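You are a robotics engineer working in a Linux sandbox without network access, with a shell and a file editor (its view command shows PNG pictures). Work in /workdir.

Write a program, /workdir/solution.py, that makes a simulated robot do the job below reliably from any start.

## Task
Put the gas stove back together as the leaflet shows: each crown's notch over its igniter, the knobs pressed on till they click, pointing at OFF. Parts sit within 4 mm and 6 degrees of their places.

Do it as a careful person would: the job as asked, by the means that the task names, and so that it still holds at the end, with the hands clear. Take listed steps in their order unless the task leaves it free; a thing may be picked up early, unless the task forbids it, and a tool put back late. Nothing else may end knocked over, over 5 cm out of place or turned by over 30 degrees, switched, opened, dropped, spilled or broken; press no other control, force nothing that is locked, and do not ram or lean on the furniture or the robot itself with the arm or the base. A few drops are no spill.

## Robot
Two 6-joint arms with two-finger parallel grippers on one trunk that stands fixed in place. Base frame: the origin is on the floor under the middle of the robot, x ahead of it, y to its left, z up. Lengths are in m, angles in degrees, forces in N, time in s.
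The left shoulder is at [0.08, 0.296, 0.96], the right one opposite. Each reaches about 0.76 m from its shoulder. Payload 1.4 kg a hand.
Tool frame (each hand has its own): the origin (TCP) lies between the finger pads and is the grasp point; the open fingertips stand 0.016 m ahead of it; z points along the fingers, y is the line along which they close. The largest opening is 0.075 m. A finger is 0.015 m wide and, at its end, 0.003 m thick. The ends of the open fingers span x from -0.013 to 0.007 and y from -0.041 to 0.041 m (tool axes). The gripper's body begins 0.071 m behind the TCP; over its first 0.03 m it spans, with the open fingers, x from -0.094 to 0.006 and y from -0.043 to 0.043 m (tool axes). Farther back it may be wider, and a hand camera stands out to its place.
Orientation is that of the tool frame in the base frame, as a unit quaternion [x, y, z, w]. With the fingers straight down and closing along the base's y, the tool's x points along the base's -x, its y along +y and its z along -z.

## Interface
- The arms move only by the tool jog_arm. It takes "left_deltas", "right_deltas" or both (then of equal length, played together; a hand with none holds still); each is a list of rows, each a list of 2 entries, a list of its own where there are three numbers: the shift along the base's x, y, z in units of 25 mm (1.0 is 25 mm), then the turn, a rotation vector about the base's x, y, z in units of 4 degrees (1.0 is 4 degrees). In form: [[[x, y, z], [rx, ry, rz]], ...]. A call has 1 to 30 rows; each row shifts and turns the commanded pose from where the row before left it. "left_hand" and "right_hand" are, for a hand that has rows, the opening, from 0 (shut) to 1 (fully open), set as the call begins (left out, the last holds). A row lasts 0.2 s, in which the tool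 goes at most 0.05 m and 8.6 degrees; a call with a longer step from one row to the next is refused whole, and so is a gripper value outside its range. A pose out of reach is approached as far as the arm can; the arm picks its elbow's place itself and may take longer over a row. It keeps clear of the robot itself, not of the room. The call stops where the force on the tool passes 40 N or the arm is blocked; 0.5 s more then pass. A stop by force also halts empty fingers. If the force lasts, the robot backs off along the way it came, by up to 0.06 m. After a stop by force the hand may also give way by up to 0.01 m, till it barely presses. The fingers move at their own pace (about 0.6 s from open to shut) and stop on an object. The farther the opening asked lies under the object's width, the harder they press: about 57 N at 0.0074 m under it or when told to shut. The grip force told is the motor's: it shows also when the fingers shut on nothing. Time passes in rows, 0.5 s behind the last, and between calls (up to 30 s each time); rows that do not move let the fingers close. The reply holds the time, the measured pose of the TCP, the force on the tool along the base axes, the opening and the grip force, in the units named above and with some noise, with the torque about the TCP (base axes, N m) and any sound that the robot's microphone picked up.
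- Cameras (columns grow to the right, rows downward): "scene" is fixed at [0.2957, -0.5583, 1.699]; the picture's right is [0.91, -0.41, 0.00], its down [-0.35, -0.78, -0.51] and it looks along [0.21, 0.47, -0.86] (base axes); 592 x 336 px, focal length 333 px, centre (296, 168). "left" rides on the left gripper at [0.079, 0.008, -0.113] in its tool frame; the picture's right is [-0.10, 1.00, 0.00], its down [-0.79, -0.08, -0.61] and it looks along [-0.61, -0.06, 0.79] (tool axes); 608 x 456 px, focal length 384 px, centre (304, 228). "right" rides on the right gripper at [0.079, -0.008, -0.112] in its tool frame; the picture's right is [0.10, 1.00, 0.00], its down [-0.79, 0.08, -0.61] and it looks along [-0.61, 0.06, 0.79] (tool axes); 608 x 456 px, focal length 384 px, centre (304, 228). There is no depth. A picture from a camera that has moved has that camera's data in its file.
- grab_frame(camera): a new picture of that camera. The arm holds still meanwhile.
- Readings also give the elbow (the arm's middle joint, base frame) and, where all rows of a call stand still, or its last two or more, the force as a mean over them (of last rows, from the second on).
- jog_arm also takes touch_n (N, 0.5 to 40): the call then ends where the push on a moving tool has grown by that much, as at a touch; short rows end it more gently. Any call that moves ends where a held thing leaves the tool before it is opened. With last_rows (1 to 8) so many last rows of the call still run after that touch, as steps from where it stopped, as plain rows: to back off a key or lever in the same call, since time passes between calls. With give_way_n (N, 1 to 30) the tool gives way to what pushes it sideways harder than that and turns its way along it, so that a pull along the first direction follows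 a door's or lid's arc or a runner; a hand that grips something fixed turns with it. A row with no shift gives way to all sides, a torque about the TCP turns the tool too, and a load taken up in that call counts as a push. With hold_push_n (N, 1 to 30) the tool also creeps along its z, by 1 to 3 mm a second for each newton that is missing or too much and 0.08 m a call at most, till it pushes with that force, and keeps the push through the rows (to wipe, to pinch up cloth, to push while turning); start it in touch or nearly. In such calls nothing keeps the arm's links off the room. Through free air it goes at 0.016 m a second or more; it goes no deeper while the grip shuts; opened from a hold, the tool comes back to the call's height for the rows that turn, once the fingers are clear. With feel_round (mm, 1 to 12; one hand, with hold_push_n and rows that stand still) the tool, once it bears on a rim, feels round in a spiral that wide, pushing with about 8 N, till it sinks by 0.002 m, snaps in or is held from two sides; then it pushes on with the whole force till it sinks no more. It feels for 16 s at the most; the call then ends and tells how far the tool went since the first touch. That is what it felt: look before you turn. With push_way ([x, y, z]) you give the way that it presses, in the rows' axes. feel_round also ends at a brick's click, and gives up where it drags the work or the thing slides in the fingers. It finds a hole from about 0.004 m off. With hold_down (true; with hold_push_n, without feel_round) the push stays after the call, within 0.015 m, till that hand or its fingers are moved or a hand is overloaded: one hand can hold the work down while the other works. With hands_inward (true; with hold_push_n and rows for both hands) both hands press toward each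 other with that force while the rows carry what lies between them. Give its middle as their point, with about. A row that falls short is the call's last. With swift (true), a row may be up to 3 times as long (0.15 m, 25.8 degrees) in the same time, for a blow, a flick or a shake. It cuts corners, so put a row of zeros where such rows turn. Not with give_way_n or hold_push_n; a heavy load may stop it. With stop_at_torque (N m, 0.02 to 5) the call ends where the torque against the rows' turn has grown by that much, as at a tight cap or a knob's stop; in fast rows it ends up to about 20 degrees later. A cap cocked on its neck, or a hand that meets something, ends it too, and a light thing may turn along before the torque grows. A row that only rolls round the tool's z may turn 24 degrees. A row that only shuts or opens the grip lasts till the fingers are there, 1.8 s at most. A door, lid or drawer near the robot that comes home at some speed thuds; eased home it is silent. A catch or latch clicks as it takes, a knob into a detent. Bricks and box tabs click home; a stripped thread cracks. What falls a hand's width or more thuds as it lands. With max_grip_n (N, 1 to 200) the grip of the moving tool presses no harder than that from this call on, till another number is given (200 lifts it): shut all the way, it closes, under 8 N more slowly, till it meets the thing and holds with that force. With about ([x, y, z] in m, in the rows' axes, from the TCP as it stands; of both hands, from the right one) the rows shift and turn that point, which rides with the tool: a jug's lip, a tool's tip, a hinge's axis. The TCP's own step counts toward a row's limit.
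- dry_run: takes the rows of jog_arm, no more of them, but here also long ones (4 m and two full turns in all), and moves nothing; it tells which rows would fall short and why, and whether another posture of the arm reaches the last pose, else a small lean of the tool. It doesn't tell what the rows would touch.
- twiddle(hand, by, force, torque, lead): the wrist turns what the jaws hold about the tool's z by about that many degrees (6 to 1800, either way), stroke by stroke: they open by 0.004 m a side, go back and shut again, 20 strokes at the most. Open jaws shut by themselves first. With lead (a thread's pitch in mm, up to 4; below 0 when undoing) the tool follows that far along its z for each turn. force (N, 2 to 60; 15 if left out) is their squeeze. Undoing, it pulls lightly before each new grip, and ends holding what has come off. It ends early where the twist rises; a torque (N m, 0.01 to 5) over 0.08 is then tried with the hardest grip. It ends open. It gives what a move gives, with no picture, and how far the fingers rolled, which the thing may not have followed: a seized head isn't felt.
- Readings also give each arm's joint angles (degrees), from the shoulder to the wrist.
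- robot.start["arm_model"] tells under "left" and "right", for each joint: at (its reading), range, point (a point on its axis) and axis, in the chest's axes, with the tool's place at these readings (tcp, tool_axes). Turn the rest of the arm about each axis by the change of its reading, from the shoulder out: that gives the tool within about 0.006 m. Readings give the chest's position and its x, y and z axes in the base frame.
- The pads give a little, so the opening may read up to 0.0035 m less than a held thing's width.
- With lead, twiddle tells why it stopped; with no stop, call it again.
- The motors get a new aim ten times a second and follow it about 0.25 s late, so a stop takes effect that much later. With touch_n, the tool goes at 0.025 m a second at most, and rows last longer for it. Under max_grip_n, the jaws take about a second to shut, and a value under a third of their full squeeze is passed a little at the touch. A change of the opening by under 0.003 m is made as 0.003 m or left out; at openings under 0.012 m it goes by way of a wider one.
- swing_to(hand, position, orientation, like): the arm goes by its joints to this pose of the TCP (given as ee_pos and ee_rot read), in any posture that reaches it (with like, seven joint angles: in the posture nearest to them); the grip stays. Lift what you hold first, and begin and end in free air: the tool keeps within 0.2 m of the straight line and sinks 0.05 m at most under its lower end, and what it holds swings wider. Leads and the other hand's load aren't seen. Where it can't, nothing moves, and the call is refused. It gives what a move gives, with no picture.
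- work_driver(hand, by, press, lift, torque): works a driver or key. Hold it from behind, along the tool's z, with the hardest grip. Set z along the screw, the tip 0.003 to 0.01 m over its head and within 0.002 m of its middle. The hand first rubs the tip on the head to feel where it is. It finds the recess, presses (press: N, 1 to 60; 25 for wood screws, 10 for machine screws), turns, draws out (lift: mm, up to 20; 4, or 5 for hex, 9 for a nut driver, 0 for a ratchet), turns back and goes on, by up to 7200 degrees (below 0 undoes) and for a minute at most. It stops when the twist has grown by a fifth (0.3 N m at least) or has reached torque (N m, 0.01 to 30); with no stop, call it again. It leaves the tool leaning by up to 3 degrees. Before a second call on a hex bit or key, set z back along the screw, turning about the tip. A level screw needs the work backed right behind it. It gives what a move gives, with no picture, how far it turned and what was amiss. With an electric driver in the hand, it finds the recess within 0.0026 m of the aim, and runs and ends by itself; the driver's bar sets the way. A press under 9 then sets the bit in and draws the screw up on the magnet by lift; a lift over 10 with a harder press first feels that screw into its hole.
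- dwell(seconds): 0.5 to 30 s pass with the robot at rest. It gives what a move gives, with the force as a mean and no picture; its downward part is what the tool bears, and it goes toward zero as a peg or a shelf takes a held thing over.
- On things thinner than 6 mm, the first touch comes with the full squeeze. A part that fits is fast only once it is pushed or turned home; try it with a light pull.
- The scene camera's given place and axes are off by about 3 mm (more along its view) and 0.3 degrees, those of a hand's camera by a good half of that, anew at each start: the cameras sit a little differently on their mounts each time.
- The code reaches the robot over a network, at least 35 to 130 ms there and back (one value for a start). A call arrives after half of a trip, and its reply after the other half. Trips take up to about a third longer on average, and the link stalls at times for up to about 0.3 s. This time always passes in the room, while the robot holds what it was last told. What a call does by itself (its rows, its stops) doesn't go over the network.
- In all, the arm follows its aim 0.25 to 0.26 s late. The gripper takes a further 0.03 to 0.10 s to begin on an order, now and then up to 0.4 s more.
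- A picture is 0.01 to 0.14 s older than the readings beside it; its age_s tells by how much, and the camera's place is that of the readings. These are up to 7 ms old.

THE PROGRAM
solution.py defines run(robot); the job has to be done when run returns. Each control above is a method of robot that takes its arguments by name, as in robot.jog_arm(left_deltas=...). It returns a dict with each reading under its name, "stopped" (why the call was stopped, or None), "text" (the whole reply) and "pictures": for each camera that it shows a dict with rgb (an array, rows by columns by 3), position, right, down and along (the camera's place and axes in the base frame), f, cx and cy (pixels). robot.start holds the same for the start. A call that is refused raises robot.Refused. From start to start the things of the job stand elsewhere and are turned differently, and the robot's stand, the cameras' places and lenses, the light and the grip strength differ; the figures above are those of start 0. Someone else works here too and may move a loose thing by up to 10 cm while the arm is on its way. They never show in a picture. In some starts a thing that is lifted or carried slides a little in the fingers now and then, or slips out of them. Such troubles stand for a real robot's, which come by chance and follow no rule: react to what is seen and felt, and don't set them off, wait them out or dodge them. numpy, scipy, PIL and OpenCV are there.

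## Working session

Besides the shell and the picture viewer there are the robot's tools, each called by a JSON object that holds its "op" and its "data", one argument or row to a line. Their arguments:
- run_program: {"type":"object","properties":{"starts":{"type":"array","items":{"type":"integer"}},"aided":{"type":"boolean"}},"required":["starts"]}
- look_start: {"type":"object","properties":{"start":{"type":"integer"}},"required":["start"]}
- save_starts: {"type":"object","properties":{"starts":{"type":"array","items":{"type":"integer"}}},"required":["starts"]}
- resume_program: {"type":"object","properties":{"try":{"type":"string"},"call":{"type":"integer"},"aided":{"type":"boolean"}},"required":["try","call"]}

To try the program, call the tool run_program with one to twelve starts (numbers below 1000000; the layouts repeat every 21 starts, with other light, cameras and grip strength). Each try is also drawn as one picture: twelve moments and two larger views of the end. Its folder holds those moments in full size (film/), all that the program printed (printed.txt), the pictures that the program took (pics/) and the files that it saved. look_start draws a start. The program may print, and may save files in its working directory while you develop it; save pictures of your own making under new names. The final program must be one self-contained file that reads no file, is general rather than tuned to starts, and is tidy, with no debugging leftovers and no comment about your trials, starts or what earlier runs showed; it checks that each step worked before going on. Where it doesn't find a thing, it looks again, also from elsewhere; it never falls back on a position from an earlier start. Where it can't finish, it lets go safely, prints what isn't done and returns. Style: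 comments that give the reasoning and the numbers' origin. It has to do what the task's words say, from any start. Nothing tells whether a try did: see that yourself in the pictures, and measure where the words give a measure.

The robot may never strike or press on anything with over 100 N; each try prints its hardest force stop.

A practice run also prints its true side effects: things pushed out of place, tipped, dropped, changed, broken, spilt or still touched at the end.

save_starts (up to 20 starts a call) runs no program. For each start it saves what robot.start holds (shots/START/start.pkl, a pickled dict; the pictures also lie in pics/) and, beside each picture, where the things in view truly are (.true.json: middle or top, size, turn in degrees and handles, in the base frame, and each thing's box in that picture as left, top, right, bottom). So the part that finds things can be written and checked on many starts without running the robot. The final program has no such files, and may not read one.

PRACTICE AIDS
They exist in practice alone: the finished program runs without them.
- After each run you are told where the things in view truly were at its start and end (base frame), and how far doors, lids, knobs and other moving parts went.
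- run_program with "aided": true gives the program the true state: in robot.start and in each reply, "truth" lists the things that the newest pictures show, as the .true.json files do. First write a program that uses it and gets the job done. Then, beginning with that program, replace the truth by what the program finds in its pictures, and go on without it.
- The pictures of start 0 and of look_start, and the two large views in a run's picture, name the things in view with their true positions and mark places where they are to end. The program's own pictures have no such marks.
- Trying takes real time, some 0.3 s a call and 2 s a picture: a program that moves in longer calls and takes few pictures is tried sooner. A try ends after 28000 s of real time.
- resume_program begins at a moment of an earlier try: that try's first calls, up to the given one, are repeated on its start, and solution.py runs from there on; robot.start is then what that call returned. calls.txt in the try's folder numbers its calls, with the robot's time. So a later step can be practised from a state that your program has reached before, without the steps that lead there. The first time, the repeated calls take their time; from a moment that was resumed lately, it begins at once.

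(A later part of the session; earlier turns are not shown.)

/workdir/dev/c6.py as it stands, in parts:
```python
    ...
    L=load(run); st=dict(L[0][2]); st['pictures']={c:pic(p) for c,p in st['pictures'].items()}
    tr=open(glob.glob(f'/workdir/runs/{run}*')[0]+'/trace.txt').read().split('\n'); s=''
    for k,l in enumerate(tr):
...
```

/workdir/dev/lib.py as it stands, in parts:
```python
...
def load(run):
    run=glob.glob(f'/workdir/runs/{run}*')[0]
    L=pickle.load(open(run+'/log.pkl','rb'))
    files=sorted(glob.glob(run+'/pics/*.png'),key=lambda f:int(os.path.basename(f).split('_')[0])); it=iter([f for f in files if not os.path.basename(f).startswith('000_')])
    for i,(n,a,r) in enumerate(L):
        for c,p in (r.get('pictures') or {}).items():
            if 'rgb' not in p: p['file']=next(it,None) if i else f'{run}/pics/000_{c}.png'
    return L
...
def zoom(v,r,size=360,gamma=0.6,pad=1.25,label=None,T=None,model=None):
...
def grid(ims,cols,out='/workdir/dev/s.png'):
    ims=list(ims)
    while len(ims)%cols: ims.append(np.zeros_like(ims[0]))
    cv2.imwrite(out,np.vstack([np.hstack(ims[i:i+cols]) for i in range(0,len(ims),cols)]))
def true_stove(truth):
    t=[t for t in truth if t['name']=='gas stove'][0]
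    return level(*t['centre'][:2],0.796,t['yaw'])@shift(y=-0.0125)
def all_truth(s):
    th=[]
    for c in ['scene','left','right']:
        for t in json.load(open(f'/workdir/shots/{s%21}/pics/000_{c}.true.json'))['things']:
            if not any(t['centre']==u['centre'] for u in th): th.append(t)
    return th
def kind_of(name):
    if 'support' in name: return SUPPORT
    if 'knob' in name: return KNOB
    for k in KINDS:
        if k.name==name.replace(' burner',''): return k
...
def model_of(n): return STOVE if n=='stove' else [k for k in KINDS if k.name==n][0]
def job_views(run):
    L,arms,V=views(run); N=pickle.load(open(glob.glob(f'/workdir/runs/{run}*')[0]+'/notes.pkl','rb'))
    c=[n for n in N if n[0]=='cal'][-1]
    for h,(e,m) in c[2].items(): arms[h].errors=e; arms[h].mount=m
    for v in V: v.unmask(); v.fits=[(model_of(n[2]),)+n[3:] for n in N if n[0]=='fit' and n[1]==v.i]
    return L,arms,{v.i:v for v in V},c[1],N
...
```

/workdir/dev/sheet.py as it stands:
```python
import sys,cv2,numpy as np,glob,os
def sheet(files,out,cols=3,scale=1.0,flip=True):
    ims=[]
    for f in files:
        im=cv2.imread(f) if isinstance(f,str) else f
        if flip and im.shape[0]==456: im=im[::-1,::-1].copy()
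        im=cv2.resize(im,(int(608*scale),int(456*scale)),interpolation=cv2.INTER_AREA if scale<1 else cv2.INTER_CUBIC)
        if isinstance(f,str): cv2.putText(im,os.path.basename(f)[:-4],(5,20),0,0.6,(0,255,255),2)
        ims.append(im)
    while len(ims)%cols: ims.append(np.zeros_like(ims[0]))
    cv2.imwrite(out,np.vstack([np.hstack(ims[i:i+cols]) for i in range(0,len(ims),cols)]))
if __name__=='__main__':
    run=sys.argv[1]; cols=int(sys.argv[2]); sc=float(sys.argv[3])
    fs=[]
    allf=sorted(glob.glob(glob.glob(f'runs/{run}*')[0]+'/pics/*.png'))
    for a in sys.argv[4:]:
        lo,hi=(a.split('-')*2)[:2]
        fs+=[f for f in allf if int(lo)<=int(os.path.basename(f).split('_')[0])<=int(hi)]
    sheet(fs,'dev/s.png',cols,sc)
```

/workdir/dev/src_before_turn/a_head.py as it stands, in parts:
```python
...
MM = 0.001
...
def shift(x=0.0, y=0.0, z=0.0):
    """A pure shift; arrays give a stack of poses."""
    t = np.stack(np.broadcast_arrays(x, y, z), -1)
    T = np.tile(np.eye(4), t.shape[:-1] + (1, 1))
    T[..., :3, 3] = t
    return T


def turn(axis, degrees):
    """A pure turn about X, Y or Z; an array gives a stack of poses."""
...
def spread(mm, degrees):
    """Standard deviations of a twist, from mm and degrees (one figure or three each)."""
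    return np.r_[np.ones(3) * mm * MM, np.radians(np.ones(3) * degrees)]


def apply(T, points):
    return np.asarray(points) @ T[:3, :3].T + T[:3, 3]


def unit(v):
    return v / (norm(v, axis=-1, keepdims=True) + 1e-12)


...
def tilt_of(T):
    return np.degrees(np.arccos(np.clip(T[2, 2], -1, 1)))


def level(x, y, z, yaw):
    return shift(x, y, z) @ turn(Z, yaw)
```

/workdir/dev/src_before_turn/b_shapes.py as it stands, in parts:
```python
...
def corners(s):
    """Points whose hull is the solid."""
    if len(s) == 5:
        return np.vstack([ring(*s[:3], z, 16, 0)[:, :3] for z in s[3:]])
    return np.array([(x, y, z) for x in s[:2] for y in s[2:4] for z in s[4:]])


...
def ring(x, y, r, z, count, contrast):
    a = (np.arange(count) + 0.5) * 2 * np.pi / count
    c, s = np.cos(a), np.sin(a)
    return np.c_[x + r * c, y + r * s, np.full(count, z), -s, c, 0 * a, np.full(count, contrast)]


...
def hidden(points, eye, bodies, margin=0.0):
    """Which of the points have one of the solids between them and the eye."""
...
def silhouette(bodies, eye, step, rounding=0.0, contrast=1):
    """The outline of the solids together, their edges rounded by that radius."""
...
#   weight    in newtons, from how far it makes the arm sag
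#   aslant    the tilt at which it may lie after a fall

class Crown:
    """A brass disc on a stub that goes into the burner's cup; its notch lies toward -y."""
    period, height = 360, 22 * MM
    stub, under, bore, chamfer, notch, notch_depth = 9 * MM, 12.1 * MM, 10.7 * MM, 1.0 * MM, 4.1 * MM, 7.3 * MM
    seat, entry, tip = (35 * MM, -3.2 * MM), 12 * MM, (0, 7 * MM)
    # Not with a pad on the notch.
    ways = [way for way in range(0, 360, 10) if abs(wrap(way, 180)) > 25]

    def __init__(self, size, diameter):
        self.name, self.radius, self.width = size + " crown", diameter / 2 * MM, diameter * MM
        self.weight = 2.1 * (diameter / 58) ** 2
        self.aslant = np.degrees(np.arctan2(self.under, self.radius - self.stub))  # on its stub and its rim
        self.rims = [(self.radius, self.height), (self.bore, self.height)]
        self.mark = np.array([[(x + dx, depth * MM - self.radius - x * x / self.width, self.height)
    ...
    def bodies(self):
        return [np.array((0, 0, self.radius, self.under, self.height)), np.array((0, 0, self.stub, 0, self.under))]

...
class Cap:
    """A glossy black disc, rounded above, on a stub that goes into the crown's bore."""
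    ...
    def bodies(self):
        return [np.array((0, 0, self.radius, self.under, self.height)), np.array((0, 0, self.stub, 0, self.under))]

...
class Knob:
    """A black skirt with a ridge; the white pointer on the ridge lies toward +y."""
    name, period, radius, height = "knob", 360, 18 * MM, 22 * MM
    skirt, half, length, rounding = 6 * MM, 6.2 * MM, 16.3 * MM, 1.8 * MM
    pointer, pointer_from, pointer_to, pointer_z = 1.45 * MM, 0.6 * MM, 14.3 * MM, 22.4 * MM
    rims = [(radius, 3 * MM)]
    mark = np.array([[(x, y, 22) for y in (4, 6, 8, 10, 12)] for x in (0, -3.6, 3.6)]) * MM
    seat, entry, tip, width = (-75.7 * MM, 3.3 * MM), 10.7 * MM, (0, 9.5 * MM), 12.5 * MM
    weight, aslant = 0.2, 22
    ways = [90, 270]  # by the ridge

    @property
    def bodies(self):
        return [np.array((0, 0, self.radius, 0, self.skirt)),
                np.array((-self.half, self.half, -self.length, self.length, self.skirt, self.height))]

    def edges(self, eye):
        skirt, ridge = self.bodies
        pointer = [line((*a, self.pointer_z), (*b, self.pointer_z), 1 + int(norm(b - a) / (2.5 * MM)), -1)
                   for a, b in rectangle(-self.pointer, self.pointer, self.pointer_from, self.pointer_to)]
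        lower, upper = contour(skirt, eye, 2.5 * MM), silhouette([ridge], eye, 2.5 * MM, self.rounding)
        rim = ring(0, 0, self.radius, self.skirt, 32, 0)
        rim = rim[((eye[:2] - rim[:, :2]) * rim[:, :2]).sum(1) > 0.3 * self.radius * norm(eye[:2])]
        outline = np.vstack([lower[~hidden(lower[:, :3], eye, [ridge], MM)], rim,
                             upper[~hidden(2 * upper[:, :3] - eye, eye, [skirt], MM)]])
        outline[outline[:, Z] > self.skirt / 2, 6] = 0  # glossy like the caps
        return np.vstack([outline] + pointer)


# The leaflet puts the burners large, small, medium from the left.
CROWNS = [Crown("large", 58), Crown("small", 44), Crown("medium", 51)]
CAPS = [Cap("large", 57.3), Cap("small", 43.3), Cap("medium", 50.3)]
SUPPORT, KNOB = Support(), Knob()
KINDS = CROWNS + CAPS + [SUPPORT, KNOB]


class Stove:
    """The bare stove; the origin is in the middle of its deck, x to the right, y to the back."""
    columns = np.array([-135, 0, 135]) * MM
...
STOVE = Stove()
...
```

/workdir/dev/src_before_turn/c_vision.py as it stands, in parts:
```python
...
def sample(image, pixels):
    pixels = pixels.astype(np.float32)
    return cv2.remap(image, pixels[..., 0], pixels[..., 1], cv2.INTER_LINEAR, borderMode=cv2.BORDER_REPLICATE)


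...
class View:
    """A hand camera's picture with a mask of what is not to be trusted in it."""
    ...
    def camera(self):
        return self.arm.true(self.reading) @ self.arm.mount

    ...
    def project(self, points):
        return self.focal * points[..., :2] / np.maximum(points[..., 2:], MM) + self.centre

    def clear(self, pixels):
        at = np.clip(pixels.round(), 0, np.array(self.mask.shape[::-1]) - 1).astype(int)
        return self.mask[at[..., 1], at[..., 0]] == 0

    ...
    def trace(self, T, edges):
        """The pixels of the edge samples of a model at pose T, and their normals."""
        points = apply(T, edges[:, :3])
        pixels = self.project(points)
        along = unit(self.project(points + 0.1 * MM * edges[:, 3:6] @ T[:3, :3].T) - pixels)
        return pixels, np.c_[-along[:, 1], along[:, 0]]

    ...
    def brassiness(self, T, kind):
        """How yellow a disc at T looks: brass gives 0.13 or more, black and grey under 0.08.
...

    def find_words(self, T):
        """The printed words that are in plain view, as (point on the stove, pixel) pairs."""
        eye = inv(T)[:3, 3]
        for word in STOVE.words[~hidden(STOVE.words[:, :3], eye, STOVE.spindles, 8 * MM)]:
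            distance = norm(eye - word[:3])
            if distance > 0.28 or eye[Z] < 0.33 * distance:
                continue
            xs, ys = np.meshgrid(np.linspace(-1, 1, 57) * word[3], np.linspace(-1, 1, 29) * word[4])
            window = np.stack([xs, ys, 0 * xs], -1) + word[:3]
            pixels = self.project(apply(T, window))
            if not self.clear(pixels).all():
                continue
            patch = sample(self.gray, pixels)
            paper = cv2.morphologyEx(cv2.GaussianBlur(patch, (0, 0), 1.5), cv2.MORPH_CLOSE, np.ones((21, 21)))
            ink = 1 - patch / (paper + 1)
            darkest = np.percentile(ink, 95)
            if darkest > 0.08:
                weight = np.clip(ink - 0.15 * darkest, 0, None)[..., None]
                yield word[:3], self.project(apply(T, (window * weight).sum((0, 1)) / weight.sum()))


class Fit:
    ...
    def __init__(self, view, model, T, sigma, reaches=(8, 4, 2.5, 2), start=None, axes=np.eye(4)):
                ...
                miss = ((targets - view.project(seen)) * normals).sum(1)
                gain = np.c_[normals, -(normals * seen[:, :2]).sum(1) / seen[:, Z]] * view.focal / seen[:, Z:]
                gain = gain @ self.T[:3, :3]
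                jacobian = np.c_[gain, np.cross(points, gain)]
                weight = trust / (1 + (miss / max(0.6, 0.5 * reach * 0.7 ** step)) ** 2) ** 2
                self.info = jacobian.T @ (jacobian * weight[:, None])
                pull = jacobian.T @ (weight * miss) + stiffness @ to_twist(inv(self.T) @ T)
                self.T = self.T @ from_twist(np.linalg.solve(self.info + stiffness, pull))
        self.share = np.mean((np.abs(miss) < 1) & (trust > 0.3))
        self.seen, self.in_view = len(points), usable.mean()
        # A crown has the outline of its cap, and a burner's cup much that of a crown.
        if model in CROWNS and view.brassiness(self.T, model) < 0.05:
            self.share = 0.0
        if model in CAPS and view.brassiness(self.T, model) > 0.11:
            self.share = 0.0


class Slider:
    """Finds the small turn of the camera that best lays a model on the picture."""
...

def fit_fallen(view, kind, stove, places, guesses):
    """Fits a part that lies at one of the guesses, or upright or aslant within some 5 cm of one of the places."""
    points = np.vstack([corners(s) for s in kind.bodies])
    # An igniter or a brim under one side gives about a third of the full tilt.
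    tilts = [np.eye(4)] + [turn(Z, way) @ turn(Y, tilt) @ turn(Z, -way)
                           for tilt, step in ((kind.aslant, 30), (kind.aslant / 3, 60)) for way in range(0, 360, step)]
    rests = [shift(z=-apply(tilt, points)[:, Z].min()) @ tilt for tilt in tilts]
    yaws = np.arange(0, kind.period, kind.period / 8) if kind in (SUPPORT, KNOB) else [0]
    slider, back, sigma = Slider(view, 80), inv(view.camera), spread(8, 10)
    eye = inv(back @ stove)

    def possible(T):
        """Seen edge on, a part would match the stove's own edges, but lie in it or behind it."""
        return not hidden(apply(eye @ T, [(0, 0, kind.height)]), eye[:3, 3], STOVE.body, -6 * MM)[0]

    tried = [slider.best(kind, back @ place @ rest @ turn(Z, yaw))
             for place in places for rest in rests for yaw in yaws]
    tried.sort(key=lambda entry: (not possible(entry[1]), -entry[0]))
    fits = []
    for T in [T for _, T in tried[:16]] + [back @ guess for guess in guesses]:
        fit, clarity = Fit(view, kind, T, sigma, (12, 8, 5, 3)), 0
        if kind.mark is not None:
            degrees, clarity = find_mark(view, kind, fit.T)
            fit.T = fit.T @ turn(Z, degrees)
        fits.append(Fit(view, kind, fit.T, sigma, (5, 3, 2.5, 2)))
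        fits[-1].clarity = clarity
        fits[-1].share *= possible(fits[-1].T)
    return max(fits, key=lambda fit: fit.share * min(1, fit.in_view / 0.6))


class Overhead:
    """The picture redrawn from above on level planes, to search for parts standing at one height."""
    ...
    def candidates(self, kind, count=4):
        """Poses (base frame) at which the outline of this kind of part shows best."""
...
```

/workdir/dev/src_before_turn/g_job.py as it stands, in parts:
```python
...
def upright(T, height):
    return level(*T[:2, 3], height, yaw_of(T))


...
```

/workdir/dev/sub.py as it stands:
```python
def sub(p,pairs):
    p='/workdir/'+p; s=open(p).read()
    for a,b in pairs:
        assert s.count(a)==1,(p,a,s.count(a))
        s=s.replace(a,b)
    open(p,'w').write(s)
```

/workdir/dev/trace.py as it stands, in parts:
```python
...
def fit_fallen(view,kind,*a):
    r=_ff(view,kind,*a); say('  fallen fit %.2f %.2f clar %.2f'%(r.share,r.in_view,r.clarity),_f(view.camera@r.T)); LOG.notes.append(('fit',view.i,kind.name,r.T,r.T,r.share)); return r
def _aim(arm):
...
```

View /workdir/dev/s.png

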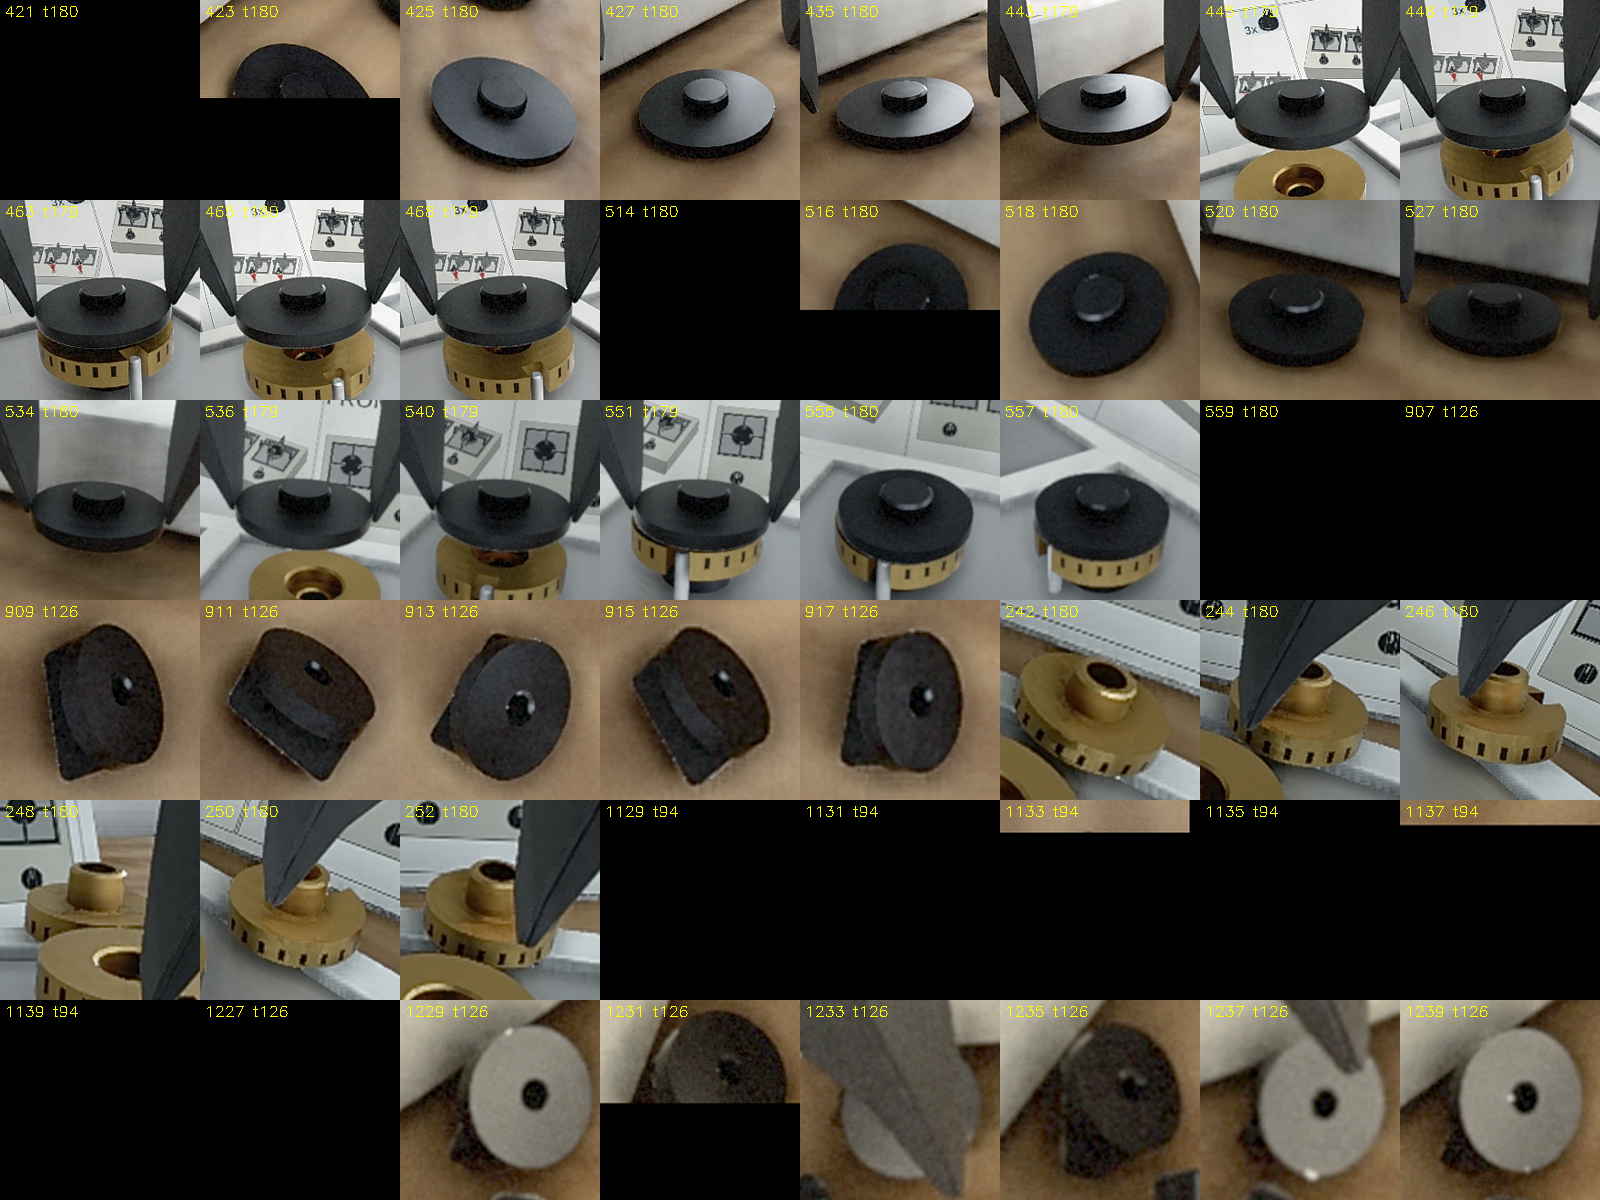

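```bash
cd /workdir; cat > dev/d1.py <<'EOF'
exec(open('/workdir/dev/lib.py').read())
R=[]
for f in sorted(glob.glob('/tmp/cap_*.pkl')):
    for o in pickle.load(open(f,'rb')):
        v=View.__new__(View); v.rgb=cv2.imdecode(o['rgb'],1).astype(np.float32); v.gray=v.rgb@np.float32([.2,.5,.3]); v.mask=cv2.imdecode(o['mask'],0); v.focal=o['f']; v.centre=o['centre']
        k=model_of(o['kind']); T=o['T']; eye=inv(T)[:3,3]
        a=np.arctan2(eye[1],eye[0])+np.radians(np.linspace(-50,50,15))
        def band(r,z): return np.c_[r*np.cos(a),r*np.sin(a),np.full(len(a),z)]
        g=cv2.GaussianBlur(v.gray,(0,0),.7)
        best=-9
        for d in (-1.5,0,1.5):
            h=k.height+d*MM
            val=[np.mean([np.log(sample(g,v.project(apply(T,band(r,z)))[None])+10).mean() for r,z in grp]) for grp in
                 ([(k.stub,h+z*MM) for z in (1,2,3,4)],[(r*MM,h+k.under) for r in (2,3.5,5)],[(r*MM,h) for r in (12,13.5,15)])]
            best=max(best,min(val[1],val[2])-val[0])
        R.append((o['flip'],best,np.degrees(np.arcsin(unit(eye)[2])),norm(eye),o['run'],o['i']))
up=np.array([r[1] for r in R if not r[0]]); print('upright',np.percentile(up,[0,50,90,99,100]).round(3))
for r in sorted([r for r in R if not r[0]],key=lambda r:-r[1])[:8]: print(' ',np.round(r[1:4],3),r[4:])
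print('flipped')
for r in sorted([r for r in R if r[0]],key=lambda r:r[1]): print(' ',np.round(r[1:4],3),r[4:])
EOF
OMP_NUM_THREADS=1 timeout 500 python3 dev/d1.py
```

```text
upright [-1.444 -0.217 -0.058  0.033  0.101]
  [ 0.101 12.998  0.149] ('019_start15', 256)
  [ 0.092 12.232  0.147] ('019_start22', 238)
  [ 0.059 12.96   0.148] ('019_start22', 205)
  [ 0.045 42.714  0.233] ('025_start11', 369)
  [ 0.036 56.015  0.322] ('025_start11', 373)
  [ 0.012 12.199  0.147] ('019_start22', 240)
  [ 0.008 35.389  0.17 ] ('019_start25', 200)
  [-0.003 67.061  0.243] ('025_start2', 583)
flipped
  [-0.451 54.008  0.233] ('025_start2', 518)
  [-0.058 44.931  0.248] ('025_start9', 431)
  [-0.033 63.436  0.213] ('025_start2', 516)
  [ 0.063 36.992  0.17 ] ('025_start2', 520)
  [ 0.119 41.772  0.264] ('025_start9', 433)
  [ 0.175 28.893  0.153] ('025_start2', 527)
  [ 0.205 35.57   0.198] ('025_start2', 557)
  [ 0.213 38.176  0.172] ('025_start2', 555)
  [ 0.234 35.114  0.195] ('025_start2', 639)
  [ 0.266 37.138  0.171] ('025_start2', 637)
  [ 0.341 31.922  0.172] ('025_start9', 482)
  [ 0.369 26.88   0.153] ('025_start2', 540)
  [ 0.437 27.165  0.152] ('025_start2', 534)
  [ 0.445 18.269  0.199] ('025_start9', 525)
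  [ 0.482 27.071  0.153] ('025_start2', 536)
  [ 0.506 27.05   0.153] ('025_start2', 551)
  [ 0.538 37.865  0.176] ('025_start2', 634)
  [ 0.552 27.275  0.155] ('025_start2', 468)
  [ 0.553 27.007  0.154] ('025_start2', 463)
  [ 0.576 27.177  0.154] ('025_start2', 448)
  [ 0.59  38.654  0.176] ('025_start2', 489)
  [ 0.666 27.365  0.153] ('025_start2', 445)
  [ 0.68  27.165  0.154] ('025_start2', 465)
  [ 0.771 29.202  0.154] ('025_start2', 485)
  [ 0.858 18.881  0.148] ('025_start9', 459)
  [ 0.862 18.351  0.148] ('025_start9', 464)
  [ 0.865 18.683  0.149] ('025_start9', 478)
  [ 0.891 35.578  0.168] ('025_start2', 427)
  [ 0.969 43.347  0.254] ('025_start2', 425)
  [ 1.402 28.509  0.154] ('025_start2', 435)
  [ 1.515 27.609  0.153] ('025_start2', 443)
  [ 1.987 18.908  0.148] ('025_start9', 447)
  [ 2.028 29.021  0.161] ('025_start9', 437)
  [ 2.499 19.202  0.148] ('025_start9', 457)
```

```bash
cd /workdir; diff -r src dev/src_before_turn && echo same; cat dev/sub.py; cat > /tmp/e1.py <<'EOF'
exec(open('/workdir/dev/sub.py').read())
sub('src/b_shapes.py',[
('''#   aslant    the tilt at which it may lie after a fall
''','''#   aslant    the tilt at which it may lie after a fall
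#   hole      the radius of the hole in its underside
'''),
('''    seat, entry, tip = (35 * MM, -3.2 * MM), 12 * MM, (0, 7 * MM)
''','''    seat, entry, tip, hole = (35 * MM, -3.2 * MM), 12 * MM, (0, 7 * MM), 6.5 * MM
'''),
('''    weight, aslant = 0.2, 22
''','''    weight, aslant, hole = 0.2, 22, 3.4 * MM
'''),
('''# The leaflet puts the burners large, small, medium from the left.
''','''class Overturned:
    """A part that has fallen on its back or its side; the origin lies under the middle of its disc.

    It is taken across that disc, tipped back about the fingers' line and let topple upright.
    """
    period = 360

    def __init__(self, kind, tilt, spin=0):
        self.proper, self.name, self.weight = kind, kind.name, kind.weight
        turned = turn(Y, -tilt) @ turn(Z, spin) @ shift(z=-kind.bodies[0][3:].mean())
        points = apply(turned, hull_of(kind))
        middle = -points[:, Z].min()
        self.own_pose = shift(z=middle) @ turned
        self.radius, self.height = norm(points[:, :2], axis=1).max(), np.ptp(points[:, Z])
        self.bodies = [np.array((0, 0, self.radius, 0, self.height))]
        self.width, self.tip = 2 * kind.radius, (0, max(2.2 * MM, middle - 5 * MM))
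        self.mark = apply(self.own_pose, kind.mark - [0, 0, kind.height - kind.under]) if kind in CROWNS else None
        # On its side it has to be tipped the right way round, which is from the first of these headings.
        self.on_side = tilt < 180
        self.ways = [0, 180] if self.on_side else Crown.ways
        # A disc on edge topples upright from under 80 degrees, a knob from under 69. Tipped by
        # 110 degrees from the flattest grip, the hand's body hangs 55 mm lower than the part's middle.
        tipping, height = (80, 25 * MM) if self.on_side else (110, 68 * MM)
        self.tipped = shift(z=height) @ turn(Y, tipping) @ shift(z=-middle)

    def edges(self, eye):
        kind, eye = self.proper, apply(inv(self.own_pose), eye)
        edges = silhouette(kind.bodies, eye, 3 * MM, contrast=0)
        if kind not in CAPS:  # black on black shows too little
            x, y, r, z = kind.bodies[0][:4]
            rims = np.vstack([ring(x, y, r, z, 40, 0), ring(0, 0, kind.hole, 0, 16, 0)])
            edges = np.vstack([edges, rims[~hidden(rims[:, :3] - [0, 0, 0.2 * MM], eye, kind.bodies)]])
        return np.c_[apply(self.own_pose, edges[:, :3]), edges[:, 3:6] @ self.own_pose[:3, :3].T, edges[:, 6]]


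def hull_of(kind):
    return np.vstack([corners(s) for s in kind.bodies])


def proper(kind):
    return kind.proper if isinstance(kind, Overturned) else kind


# The leaflet puts the burners large, small, medium from the left.
'''),
('''KINDS = CROWNS + CAPS + [SUPPORT, KNOB]
''','''KINDS = CROWNS + CAPS + [SUPPORT, KNOB]
# A knob comes to rest on its skirt's rim and the end or the side of its ridge, or on the ridge alone.
OVERTURNED = [Overturned(kind, 180) for kind in CROWNS + CAPS + [KNOB]]
OVERTURNED += [Overturned(KNOB, 95, 90), Overturned(KNOB, 126)]
'''),
])
sub('src/c_vision.py',[
('''    def find_words(self, T):
''','''    def stub_darkness(self, T):
        """How much darker than its surroundings the wall of a stub would be, on a cap whose upper face is at T.

        A smooth top gives under 0.1, a stub seen from 45 degrees or lower mostly 0.2 or more.
        """
        eye = inv(T)[:3, 3]
        arc = ring(0, 0, 1, 0, 48, 0)[:, :3]
        arc = arc[arc @ unit(eye * [1, 1, 0]) > 0.64]
        wall, end, face = (np.vstack([arc * r + [0, 0, z] for r, z in np.array(circles) * MM]) for circles in (
            [(8.5, 1), (8.5, 2.5), (8.5, 4)], [(2, 5.8), (3.5, 5.8), (5, 5.8)], [(12, 0), (13.5, 0), (15, 0)]))
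        light = np.log(sample(self.gray, self.project(apply(
            T, np.array([wall, end, face]) + np.array([0, 0, 1.5 * MM]) * np.arange(-1, 2)[:, None, None, None]
        )).reshape(9, -1, 2)) + 10).mean(1).reshape(3, 3)
        return (light[:, 1:].min(1) - light[:, 0]).max()

    def belies(self, T, kind):
        """Whether what shows inside the outline at T speaks against this kind of part.

        A crown has the outline of its cap, a burner's cup much that of a crown, a cap the same either way up.
        """
        own = T @ kind.own_pose if kind in OVERTURNED else T
        if proper(kind) in CROWNS:
            return self.brassiness(own, proper(kind)) < 0.05
        if proper(kind) not in CAPS:
            return False
        if self.brassiness(own, proper(kind)) > 0.11:
            return True
        if kind in CAPS:
            return self.stub_darkness(T @ shift(z=Cap.height)) > 0.15
        return self.stub_darkness(T @ shift(z=Cap.height - Cap.under)) < 0.07

    def find_words(self, T):
'''),
('''        self.share = np.mean((np.abs(miss) < 1) & (trust > 0.3))
        self.seen, self.in_view = len(points), usable.mean()
        # A crown has the outline of its cap, and a burner's cup much that of a crown.
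        if model in CROWNS and view.brassiness(self.T, model) < 0.05:
            self.share = 0.0
        if model in CAPS and view.brassiness(self.T, model) > 0.11:
            self.share = 0.0
''','''        self.seen, self.in_view = len(points), usable.mean()
        if not view.belies(self.T, model):
            self.share = np.mean((np.abs(miss) < 1) & (trust > 0.3))
'''),
('''def fit_fallen(view, kind, stove, places, guesses):
    """Fits a part that lies at one of the guesses, or upright or aslant within some 5 cm of one of the places."""
    points = np.vstack([corners(s) for s in kind.bodies])
    # An igniter or a brim under one side gives about a third of the full tilt.
    tilts = [np.eye(4)] + [turn(Z, way) @ turn(Y, tilt) @ turn(Z, -way)
                           for tilt, step in ((kind.aslant, 30), (kind.aslant / 3, 60)) for way in range(0, 360, step)]
    rests = [shift(z=-apply(tilt, points)[:, Z].min()) @ tilt for tilt in tilts]
    yaws = np.arange(0, kind.period, kind.period / 8) if kind in (SUPPORT, KNOB) else [0]
    slider, back, sigma = Slider(view, 80), inv(view.camera), spread(8, 10)
''','''def rests_of(kind):
    """Poses in which a part may lie on a level top, close enough together for a fit to start from."""
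    if kind in OVERTURNED:
        return turn(Z, np.arange(0, 360, 15 if kind.proper is KNOB else 360))
    # An igniter or a brim under one side gives about a third of the full tilt.
    tilts = [np.eye(4)] + [turn(Z, way) @ turn(Y, tilt) @ turn(Z, -way)
                           for tilt, step in ((kind.aslant, 30), (kind.aslant / 3, 60)) for way in range(0, 360, step)]
    yaws = np.arange(0, kind.period, kind.period / 8) if kind in (SUPPORT, KNOB) else [0]
    return [shift(z=-apply(tilt, hull_of(kind))[:, Z].min()) @ tilt @ turn(Z, yaw) for tilt in tilts for yaw in yaws]


def fit_fallen(view, kind, stove, places, guesses):
    """Fits a part that lies at one of the guesses, or at rest within some 5 cm of one of the places."""
    slider, back, sigma = Slider(view, 80), inv(view.camera), spread(8, 10)
'''),
('''    tried = [slider.best(kind, back @ place @ rest @ turn(Z, yaw))
             for place in places for rest in rests for yaw in yaws]
''','''    tried = [slider.best(kind, back @ place @ rest) for rest in rests_of(kind) for place in places]
'''),
])
EOF
python3 /tmp/e1.py
cat > dev/d2.py <<'EOF'
exec(open('/workdir/dev/lib.py').read())
# all variants on the recorded find_fallen views of one run, against the truth
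run=sys.argv[1]; L,arms,V,S,N=job_views(run); s=int(run.split('start')[1]); W=S@inv(true_stove(all_truth(s))); table=S[2,3]-STOVE.height
tr=open(glob.glob(f'/workdir/runs/{run}*')[0]+'/trace.txt').read().splitlines()
idx=[int(l[1:l.index(']')]) for l in tr if 'fallen fit' in l]
only=len(sys.argv)>2; ims=[]; rng=np.random.default_rng(0)
for i in idx:
    if i not in V: continue
    v=V[i]; k=v.fits[0][0]
    if k is SUPPORT: continue
    tt=[t for t in v.truth or [] if kind_of(t['name']) is k]
    if not tt: continue
    F=(v.camera@v.fits[0][2])[:3,3]
    t=max(tt,key=lambda t:(t['tilt']>10,-norm(apply(W,[t['centre']])[0]-F))); p=apply(W,[t['centre']])[0]
    if only and t['tilt']<60: continue
    c=v.project(apply(inv(v.camera),[p]))
    if not v.clear(c)[0]: continue
    xy=p[:2]+rng.normal(0,.015,2); places=[level(*xy,z,0) for z in (table,S[2,3])]+Overhead(v,table).candidates(k)
    row=[]; t0=time.time()
    for m in [k]+[o for o in OVERTURNED if o.proper is k]:
        f=fit_fallen(v,m,S,places,[]); T=v.camera@f.T; own=T@m.own_pose if m is not k else T
        row.append((f.share*min(1,f.in_view/.6),m,f,norm(apply(own,[(0,0,k.height/2)])[0]-p)*1000,tilt_of(own)))
    b=max(row,key=lambda r:r[0]); ok=(b[3]<10 and abs(b[4]-t['tilt'])<15)
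    print(run,i,k.name,'tilt',t['tilt'],'el %.0f'%np.degrees(np.arcsin(unit(v.camera[:3,3]-p)[2])),'OK ' if ok else 'BAD',' | '.join('%.2f d%.0f t%.0f c%.1f'%(r[0],r[3],r[4],r[2].clarity) for r in row),'%.1fs'%(time.time()-t0),flush=True)
    if t['tilt']>60 or not ok: ims.append(zoom(v,None,200,T=b[2].T,model=b[1],label='%d %.2f'%(i,b[0])))
if ims: grid(ims,min(8,len(ims)),f'/tmp/d2_{run}.png')
EOF
export OMP_NUM_THREADS=1; (timeout 550 python3 dev/d2.py 025_start2 > /tmp/a.txt 2>&1 &  timeout 550 python3 dev/d2.py 025_start9 > /tmp/b.txt 2>&1; wait); cat /tmp/a.txt /tmp/b.txt
```

```text
same
def sub(p,pairs):
    p='/workdir/'+p; s=open(p).read()
    for a,b in pairs:
        assert s.count(a)==1,(p,a,s.count(a))
        s=s.replace(a,b)
    open(p,'w').write(s)
025_start2 70 large crown tilt 0 el 72 OK  0.81 d3 t1 c0.2 | 0.77 d10 t179 c0.2 0.9s
025_start2 72 large crown tilt 0 el 73 OK  0.78 d3 t1 c0.5 | 0.76 d10 t179 c0.5 0.8s
025_start2 174 medium crown tilt 34 el 49 OK  0.86 d3 t35 c1.1 | 0.39 d8 t167 c0.0 0.8s
025_start2 176 medium crown tilt 34 el 48 OK  0.77 d4 t34 c0.3 | 0.38 d25 t165 c0.1 0.8s
025_start2 201 medium crown tilt 34 el 47 OK  0.65 d3 t34 c0.9 | 0.56 d6 t150 c1.9 0.8s
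025_start2 203 medium crown tilt 34 el 53 BAD 0.77 d2 t35 c2.5 | 0.85 d12 t152 c2.5 0.7s
025_start2 315 small crown tilt 0 el 71 OK  0.82 d5 t2 c0.4 | 0.67 d10 t179 c0.3 0.7s
025_start2 317 small crown tilt 0 el 71 OK  0.69 d3 t11 c0.2 | 0.56 d9 t174 c0.3 0.8s
025_start2 425 large cap tilt 180 el 42 BAD 0.34 d100 t17 c0.0 | 0.00 d6 t175 c0.0 0.7s
025_start2 516 medium cap tilt 180 el 62 BAD 0.79 d6 t2 c0.0 | 0.00 d2 t179 c0.0 0.6s
025_start2 518 medium cap tilt 180 el 52 BAD 0.89 d6 t1 c0.0 | 0.00 d2 t179 c0.0 0.6s
025_start2 581 small cap tilt 0 el 64 OK  0.94 d4 t2 c0.0 | 0.00 d2 t171 c0.0 0.6s
025_start2 583 small cap tilt 0 el 68 OK  1.00 d5 t3 c0.0 | 0.00 d2 t176 c0.0 0.6s
025_start2 909 knob tilt 126 el 80 BAD 0.42 d5 t27 c0.0 | 0.46 d11 t170 c0.0 | 0.85 d31 t96 c0.0 | 0.81 d178 t124 c0.0 4.7s
025_start2 911 knob tilt 126 el 81 BAD 0.95 d213 t1 c1.1 | 0.59 d201 t172 c0.0 | 0.74 d218 t98 c0.0 | 0.80 d243 t132 c0.0 4.5s
025_start2 913 knob tilt 126 el 73 OK  0.46 d8 t34 c0.1 | 0.49 d10 t179 c0.0 | 0.60 d9 t121 c0.0 | 0.81 d5 t125 c0.0 3.8s
025_start2 915 knob tilt 126 el 79 BAD 0.85 d213 t1 c2.2 | 0.69 d208 t171 c0.0 | 0.79 d219 t106 c0.0 | 0.77 d7 t125 c0.0 5.3s
025_start2 917 knob tilt 126 el 75 BAD 0.49 d3 t11 c0.0 | 0.57 d9 t179 c0.0 | 0.71 d7 t125 c0.0 | 0.81 d12 t132 c0.0 5.3s
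025_start2 1046 knob tilt 126 el 79 BAD 0.46 d7 t24 c0.2 | 0.44 d15 t173 c0.0 | 0.72 d14 t96 c0.0 | 0.79 d184 t124 c0.0 5.5s
025_start2 1048 knob tilt 126 el 82 BAD 0.41 d5 t15 c0.3 | 0.44 d11 t152 c0.0 | 0.69 d41 t87 c0.0 | 0.79 d247 t131 c0.0 4.8s
025_start2 1050 knob tilt 126 el 73 OK  0.47 d4 t11 c0.0 | 0.51 d11 t178 c0.0 | 0.66 d6 t125 c0.0 | 0.77 d6 t125 c0.0 4.1s
025_start2 1052 knob tilt 126 el 79 BAD 0.52 d8 t23 c0.3 | 0.47 d12 t166 c0.0 | 0.82 d376 t89 c0.0 | 0.77 d335 t112 c0.0 5.2s
025_start2 1054 knob tilt 126 el 75 OK  0.50 d3 t16 c0.1 | 0.53 d13 t177 c0.0 | 0.67 d10 t100 c0.0 | 0.75 d7 t129 c0.0 5.5s
025_start2 1086 knob tilt 126 el 79 OK  0.45 d2 t3 c0.2 | 0.51 d19 t173 c0.0 | 0.65 d8 t96 c0.0 | 0.76 d5 t125 c0.0 5.4s
025_start2 1088 knob tilt 126 el 82 BAD 0.45 d7 t21 c0.0 | 0.44 d17 t147 c0.0 | 0.76 d17 t86 c0.0 | 0.78 d243 t132 c0.0 4.8s
025_start2 1090 knob tilt 126 el 73 OK  0.48 d11 t9 c0.3 | 0.59 d3 t133 c0.0 | 0.63 d12 t119 c0.0 | 0.81 d6 t125 c0.0 4.2s
025_start2 1092 knob tilt 126 el 79 BAD 0.48 d2 t18 c0.2 | 0.49 d16 t166 c0.0 | 0.80 d335 t90 c0.0 | 0.80 d7 t124 c0.0 5.4s
025_start2 1094 knob tilt 126 el 75 OK  0.47 d3 t24 c0.2 | 0.55 d5 t157 c0.0 | 0.57 d12 t81 c0.0 | 0.81 d6 t125 c0.0 5.4s
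025_start2 1127 knob tilt 126 el 80 BAD 0.47 d10 t10 c0.2 | 0.50 d22 t173 c0.0 | 0.83 d39 t96 c0.0 | 0.79 d4 t127 c0.0 5.4s
025_start2 1129 knob tilt 126 el 82 BAD 0.43 d3 t12 c0.0 | 0.45 d12 t153 c0.0 | 0.75 d9 t91 c0.0 | 0.83 d248 t132 c0.0 5.3s
025_start2 1131 knob tilt 126 el 73 OK  0.46 d5 t28 c0.2 | 0.56 d3 t134 c0.0 | 0.61 d19 t115 c0.0 | 0.76 d6 t125 c0.0 4.8s
025_start2 1133 knob tilt 126 el 79 OK  0.46 d6 t31 c0.0 | 0.49 d12 t161 c0.0 | 0.77 d9 t88 c0.0 | 0.81 d6 t124 c0.0 5.3s
025_start2 1135 knob tilt 126 el 75 OK  0.49 d4 t31 c0.0 | 0.55 d4 t171 c0.0 | 0.63 d54 t100 c0.0 | 0.81 d7 t125 c0.0 5.3s
025_start2 1167 knob tilt 126 el 73 OK  0.43 d10 t14 c0.2 | 0.49 d18 t152 c0.0 | 0.61 d8 t90 c0.0 | 0.77 d6 t125 c0.0 5.0s
025_start2 1169 knob tilt 126 el 73 OK  0.41 d13 t26 c0.1 | 0.48 d21 t160 c0.0 | 0.75 d3 t89 c0.0 | 0.86 d7 t125 c0.0 5.7s
025_start2 1171 knob tilt 126 el 73 OK  0.51 d1 t11 c0.3 | 0.50 d17 t171 c0.0 | 0.59 d8 t122 c0.0 | 0.78 d8 t128 c0.0 4.2s
025_start2 1173 knob tilt 126 el 72 BAD 0.52 d5 t20 c0.2 | 0.58 d12 t155 c0.0 | 0.61 d328 t89 c0.0 | 0.69 d314 t123 c0.0 4.0s
025_start2 1175 knob tilt 126 el 72 BAD 0.47 d3 t21 c0.2 | 0.55 d8 t178 c0.0 | 0.68 d13 t96 c0.0 | 0.81 d11 t136 c0.0 4.0s
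025_start9 72 large crown tilt 0 el 36 OK  0.93 d2 t0 c1.0 | 0.77 d10 t180 c1.2 0.8s
025_start9 74 large crown tilt 0 el 34 OK  0.96 d2 t0 c1.6 | 0.40 d2 t179 c0.7 0.9s
025_start9 148 medium crown tilt 0 el 51 OK  0.95 d4 t0 c1.5 | 0.54 d149 t172 c1.6 0.8s
025_start9 150 medium crown tilt 0 el 51 OK  0.90 d4 t0 c1.2 | 0.32 d24 t175 c0.4 0.8s
025_start9 217 small crown tilt 0 el 61 OK  0.88 d4 t1 c1.4 | 0.84 d12 t179 c1.5 0.9s
025_start9 219 small crown tilt 0 el 60 OK  0.84 d4 t0 c0.6 | 0.75 d11 t180 c0.7 0.8s
025_start9 244 small crown tilt 180 el 31 BAD 0.46 d35 t36 c0.1 | 0.35 d59 t164 c0.7 0.8s
025_start9 246 small crown tilt 180 el 25 BAD 0.44 d99 t29 c0.1 | 0.48 d107 t165 c0.1 0.8s
025_start9 248 small crown tilt 180 el 17 BAD 0.33 d25 t28 c0.1 | 0.00 d53 t166 c0.3 0.8s
025_start9 250 small crown tilt 180 el 34 BAD 0.38 d65 t41 c0.0 | 0.00 d230 t170 c0.4 0.9s
025_start9 252 small crown tilt 180 el 31 BAD 0.53 d51 t42 c0.0 | 0.00 d124 t146 c0.1 0.8s
025_start9 265 small crown tilt 180 el 25 OK  0.36 d92 t29 c0.3 | 0.80 d2 t180 c1.3 0.8s
025_start9 267 small crown tilt 180 el 17 BAD 0.42 d16 t43 c0.4 | 0.00 d59 t175 c0.0 0.8s
025_start9 269 small crown tilt 180 el 34 BAD 0.00 d60 t38 c0.0 | 0.00 d232 t171 c0.4 0.8s
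025_start9 271 small crown tilt 180 el 31 BAD 0.55 d18 t42 c0.1 | 0.00 d57 t171 c0.2 0.8s
025_start9 306 small crown tilt 180 el 26 BAD 0.40 d30 t39 c0.2 | 0.46 d146 t161 c0.9 0.8s
025_start9 308 small crown tilt 180 el 18 BAD 0.00 d63 t9 c0.4 | 0.00 d53 t163 c0.8 0.8s
025_start9 347 small crown tilt 180 el 25 OK  0.41 d97 t29 c0.1 | 0.78 d1 t180 c0.7 0.8s
025_start9 349 small crown tilt 180 el 17 BAD 0.41 d27 t24 c0.1 | 0.00 d54 t163 c0.7 0.8s
025_start9 353 small crown tilt 180 el 31 BAD 0.53 d100 t38 c0.1 | 0.00 d115 t170 c0.0 0.8s
025_start9 388 small crown tilt 180 el 25 BAD 0.47 d79 t37 c0.0 | 0.53 d78 t161 c0.1 0.8s
025_start9 390 small crown tilt 180 el 18 BAD 0.37 d31 t50 c0.1 | 0.00 d76 t176 c1.0 0.8s
025_start9 392 small crown tilt 180 el 34 BAD 0.45 d56 t37 c0.3 | 0.00 d233 t176 c0.3 0.8s
025_start9 431 large cap tilt 180 el 43 BAD 1.00 d7 t0 c0.0 | 1.00 d3 t179 c0.0 0.7s
025_start9 433 large cap tilt 180 el 39 BAD 1.00 d7 t0 c0.0 | 1.00 d3 t179 c0.0 0.7s
025_start9 909 knob tilt 0 el 59 BAD 0.82 d5 t1 c2.4 | 0.81 d20 t166 c0.0 | 0.94 d192 t89 c0.0 | 0.84 d14 t137 c0.0 5.3s
025_start9 911 knob tilt 0 el 60 BAD 0.81 d4 t1 c2.7 | 0.70 d22 t167 c0.0 | 0.93 d187 t91 c0.0 | 0.81 d116 t135 c0.0 5.3s
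```

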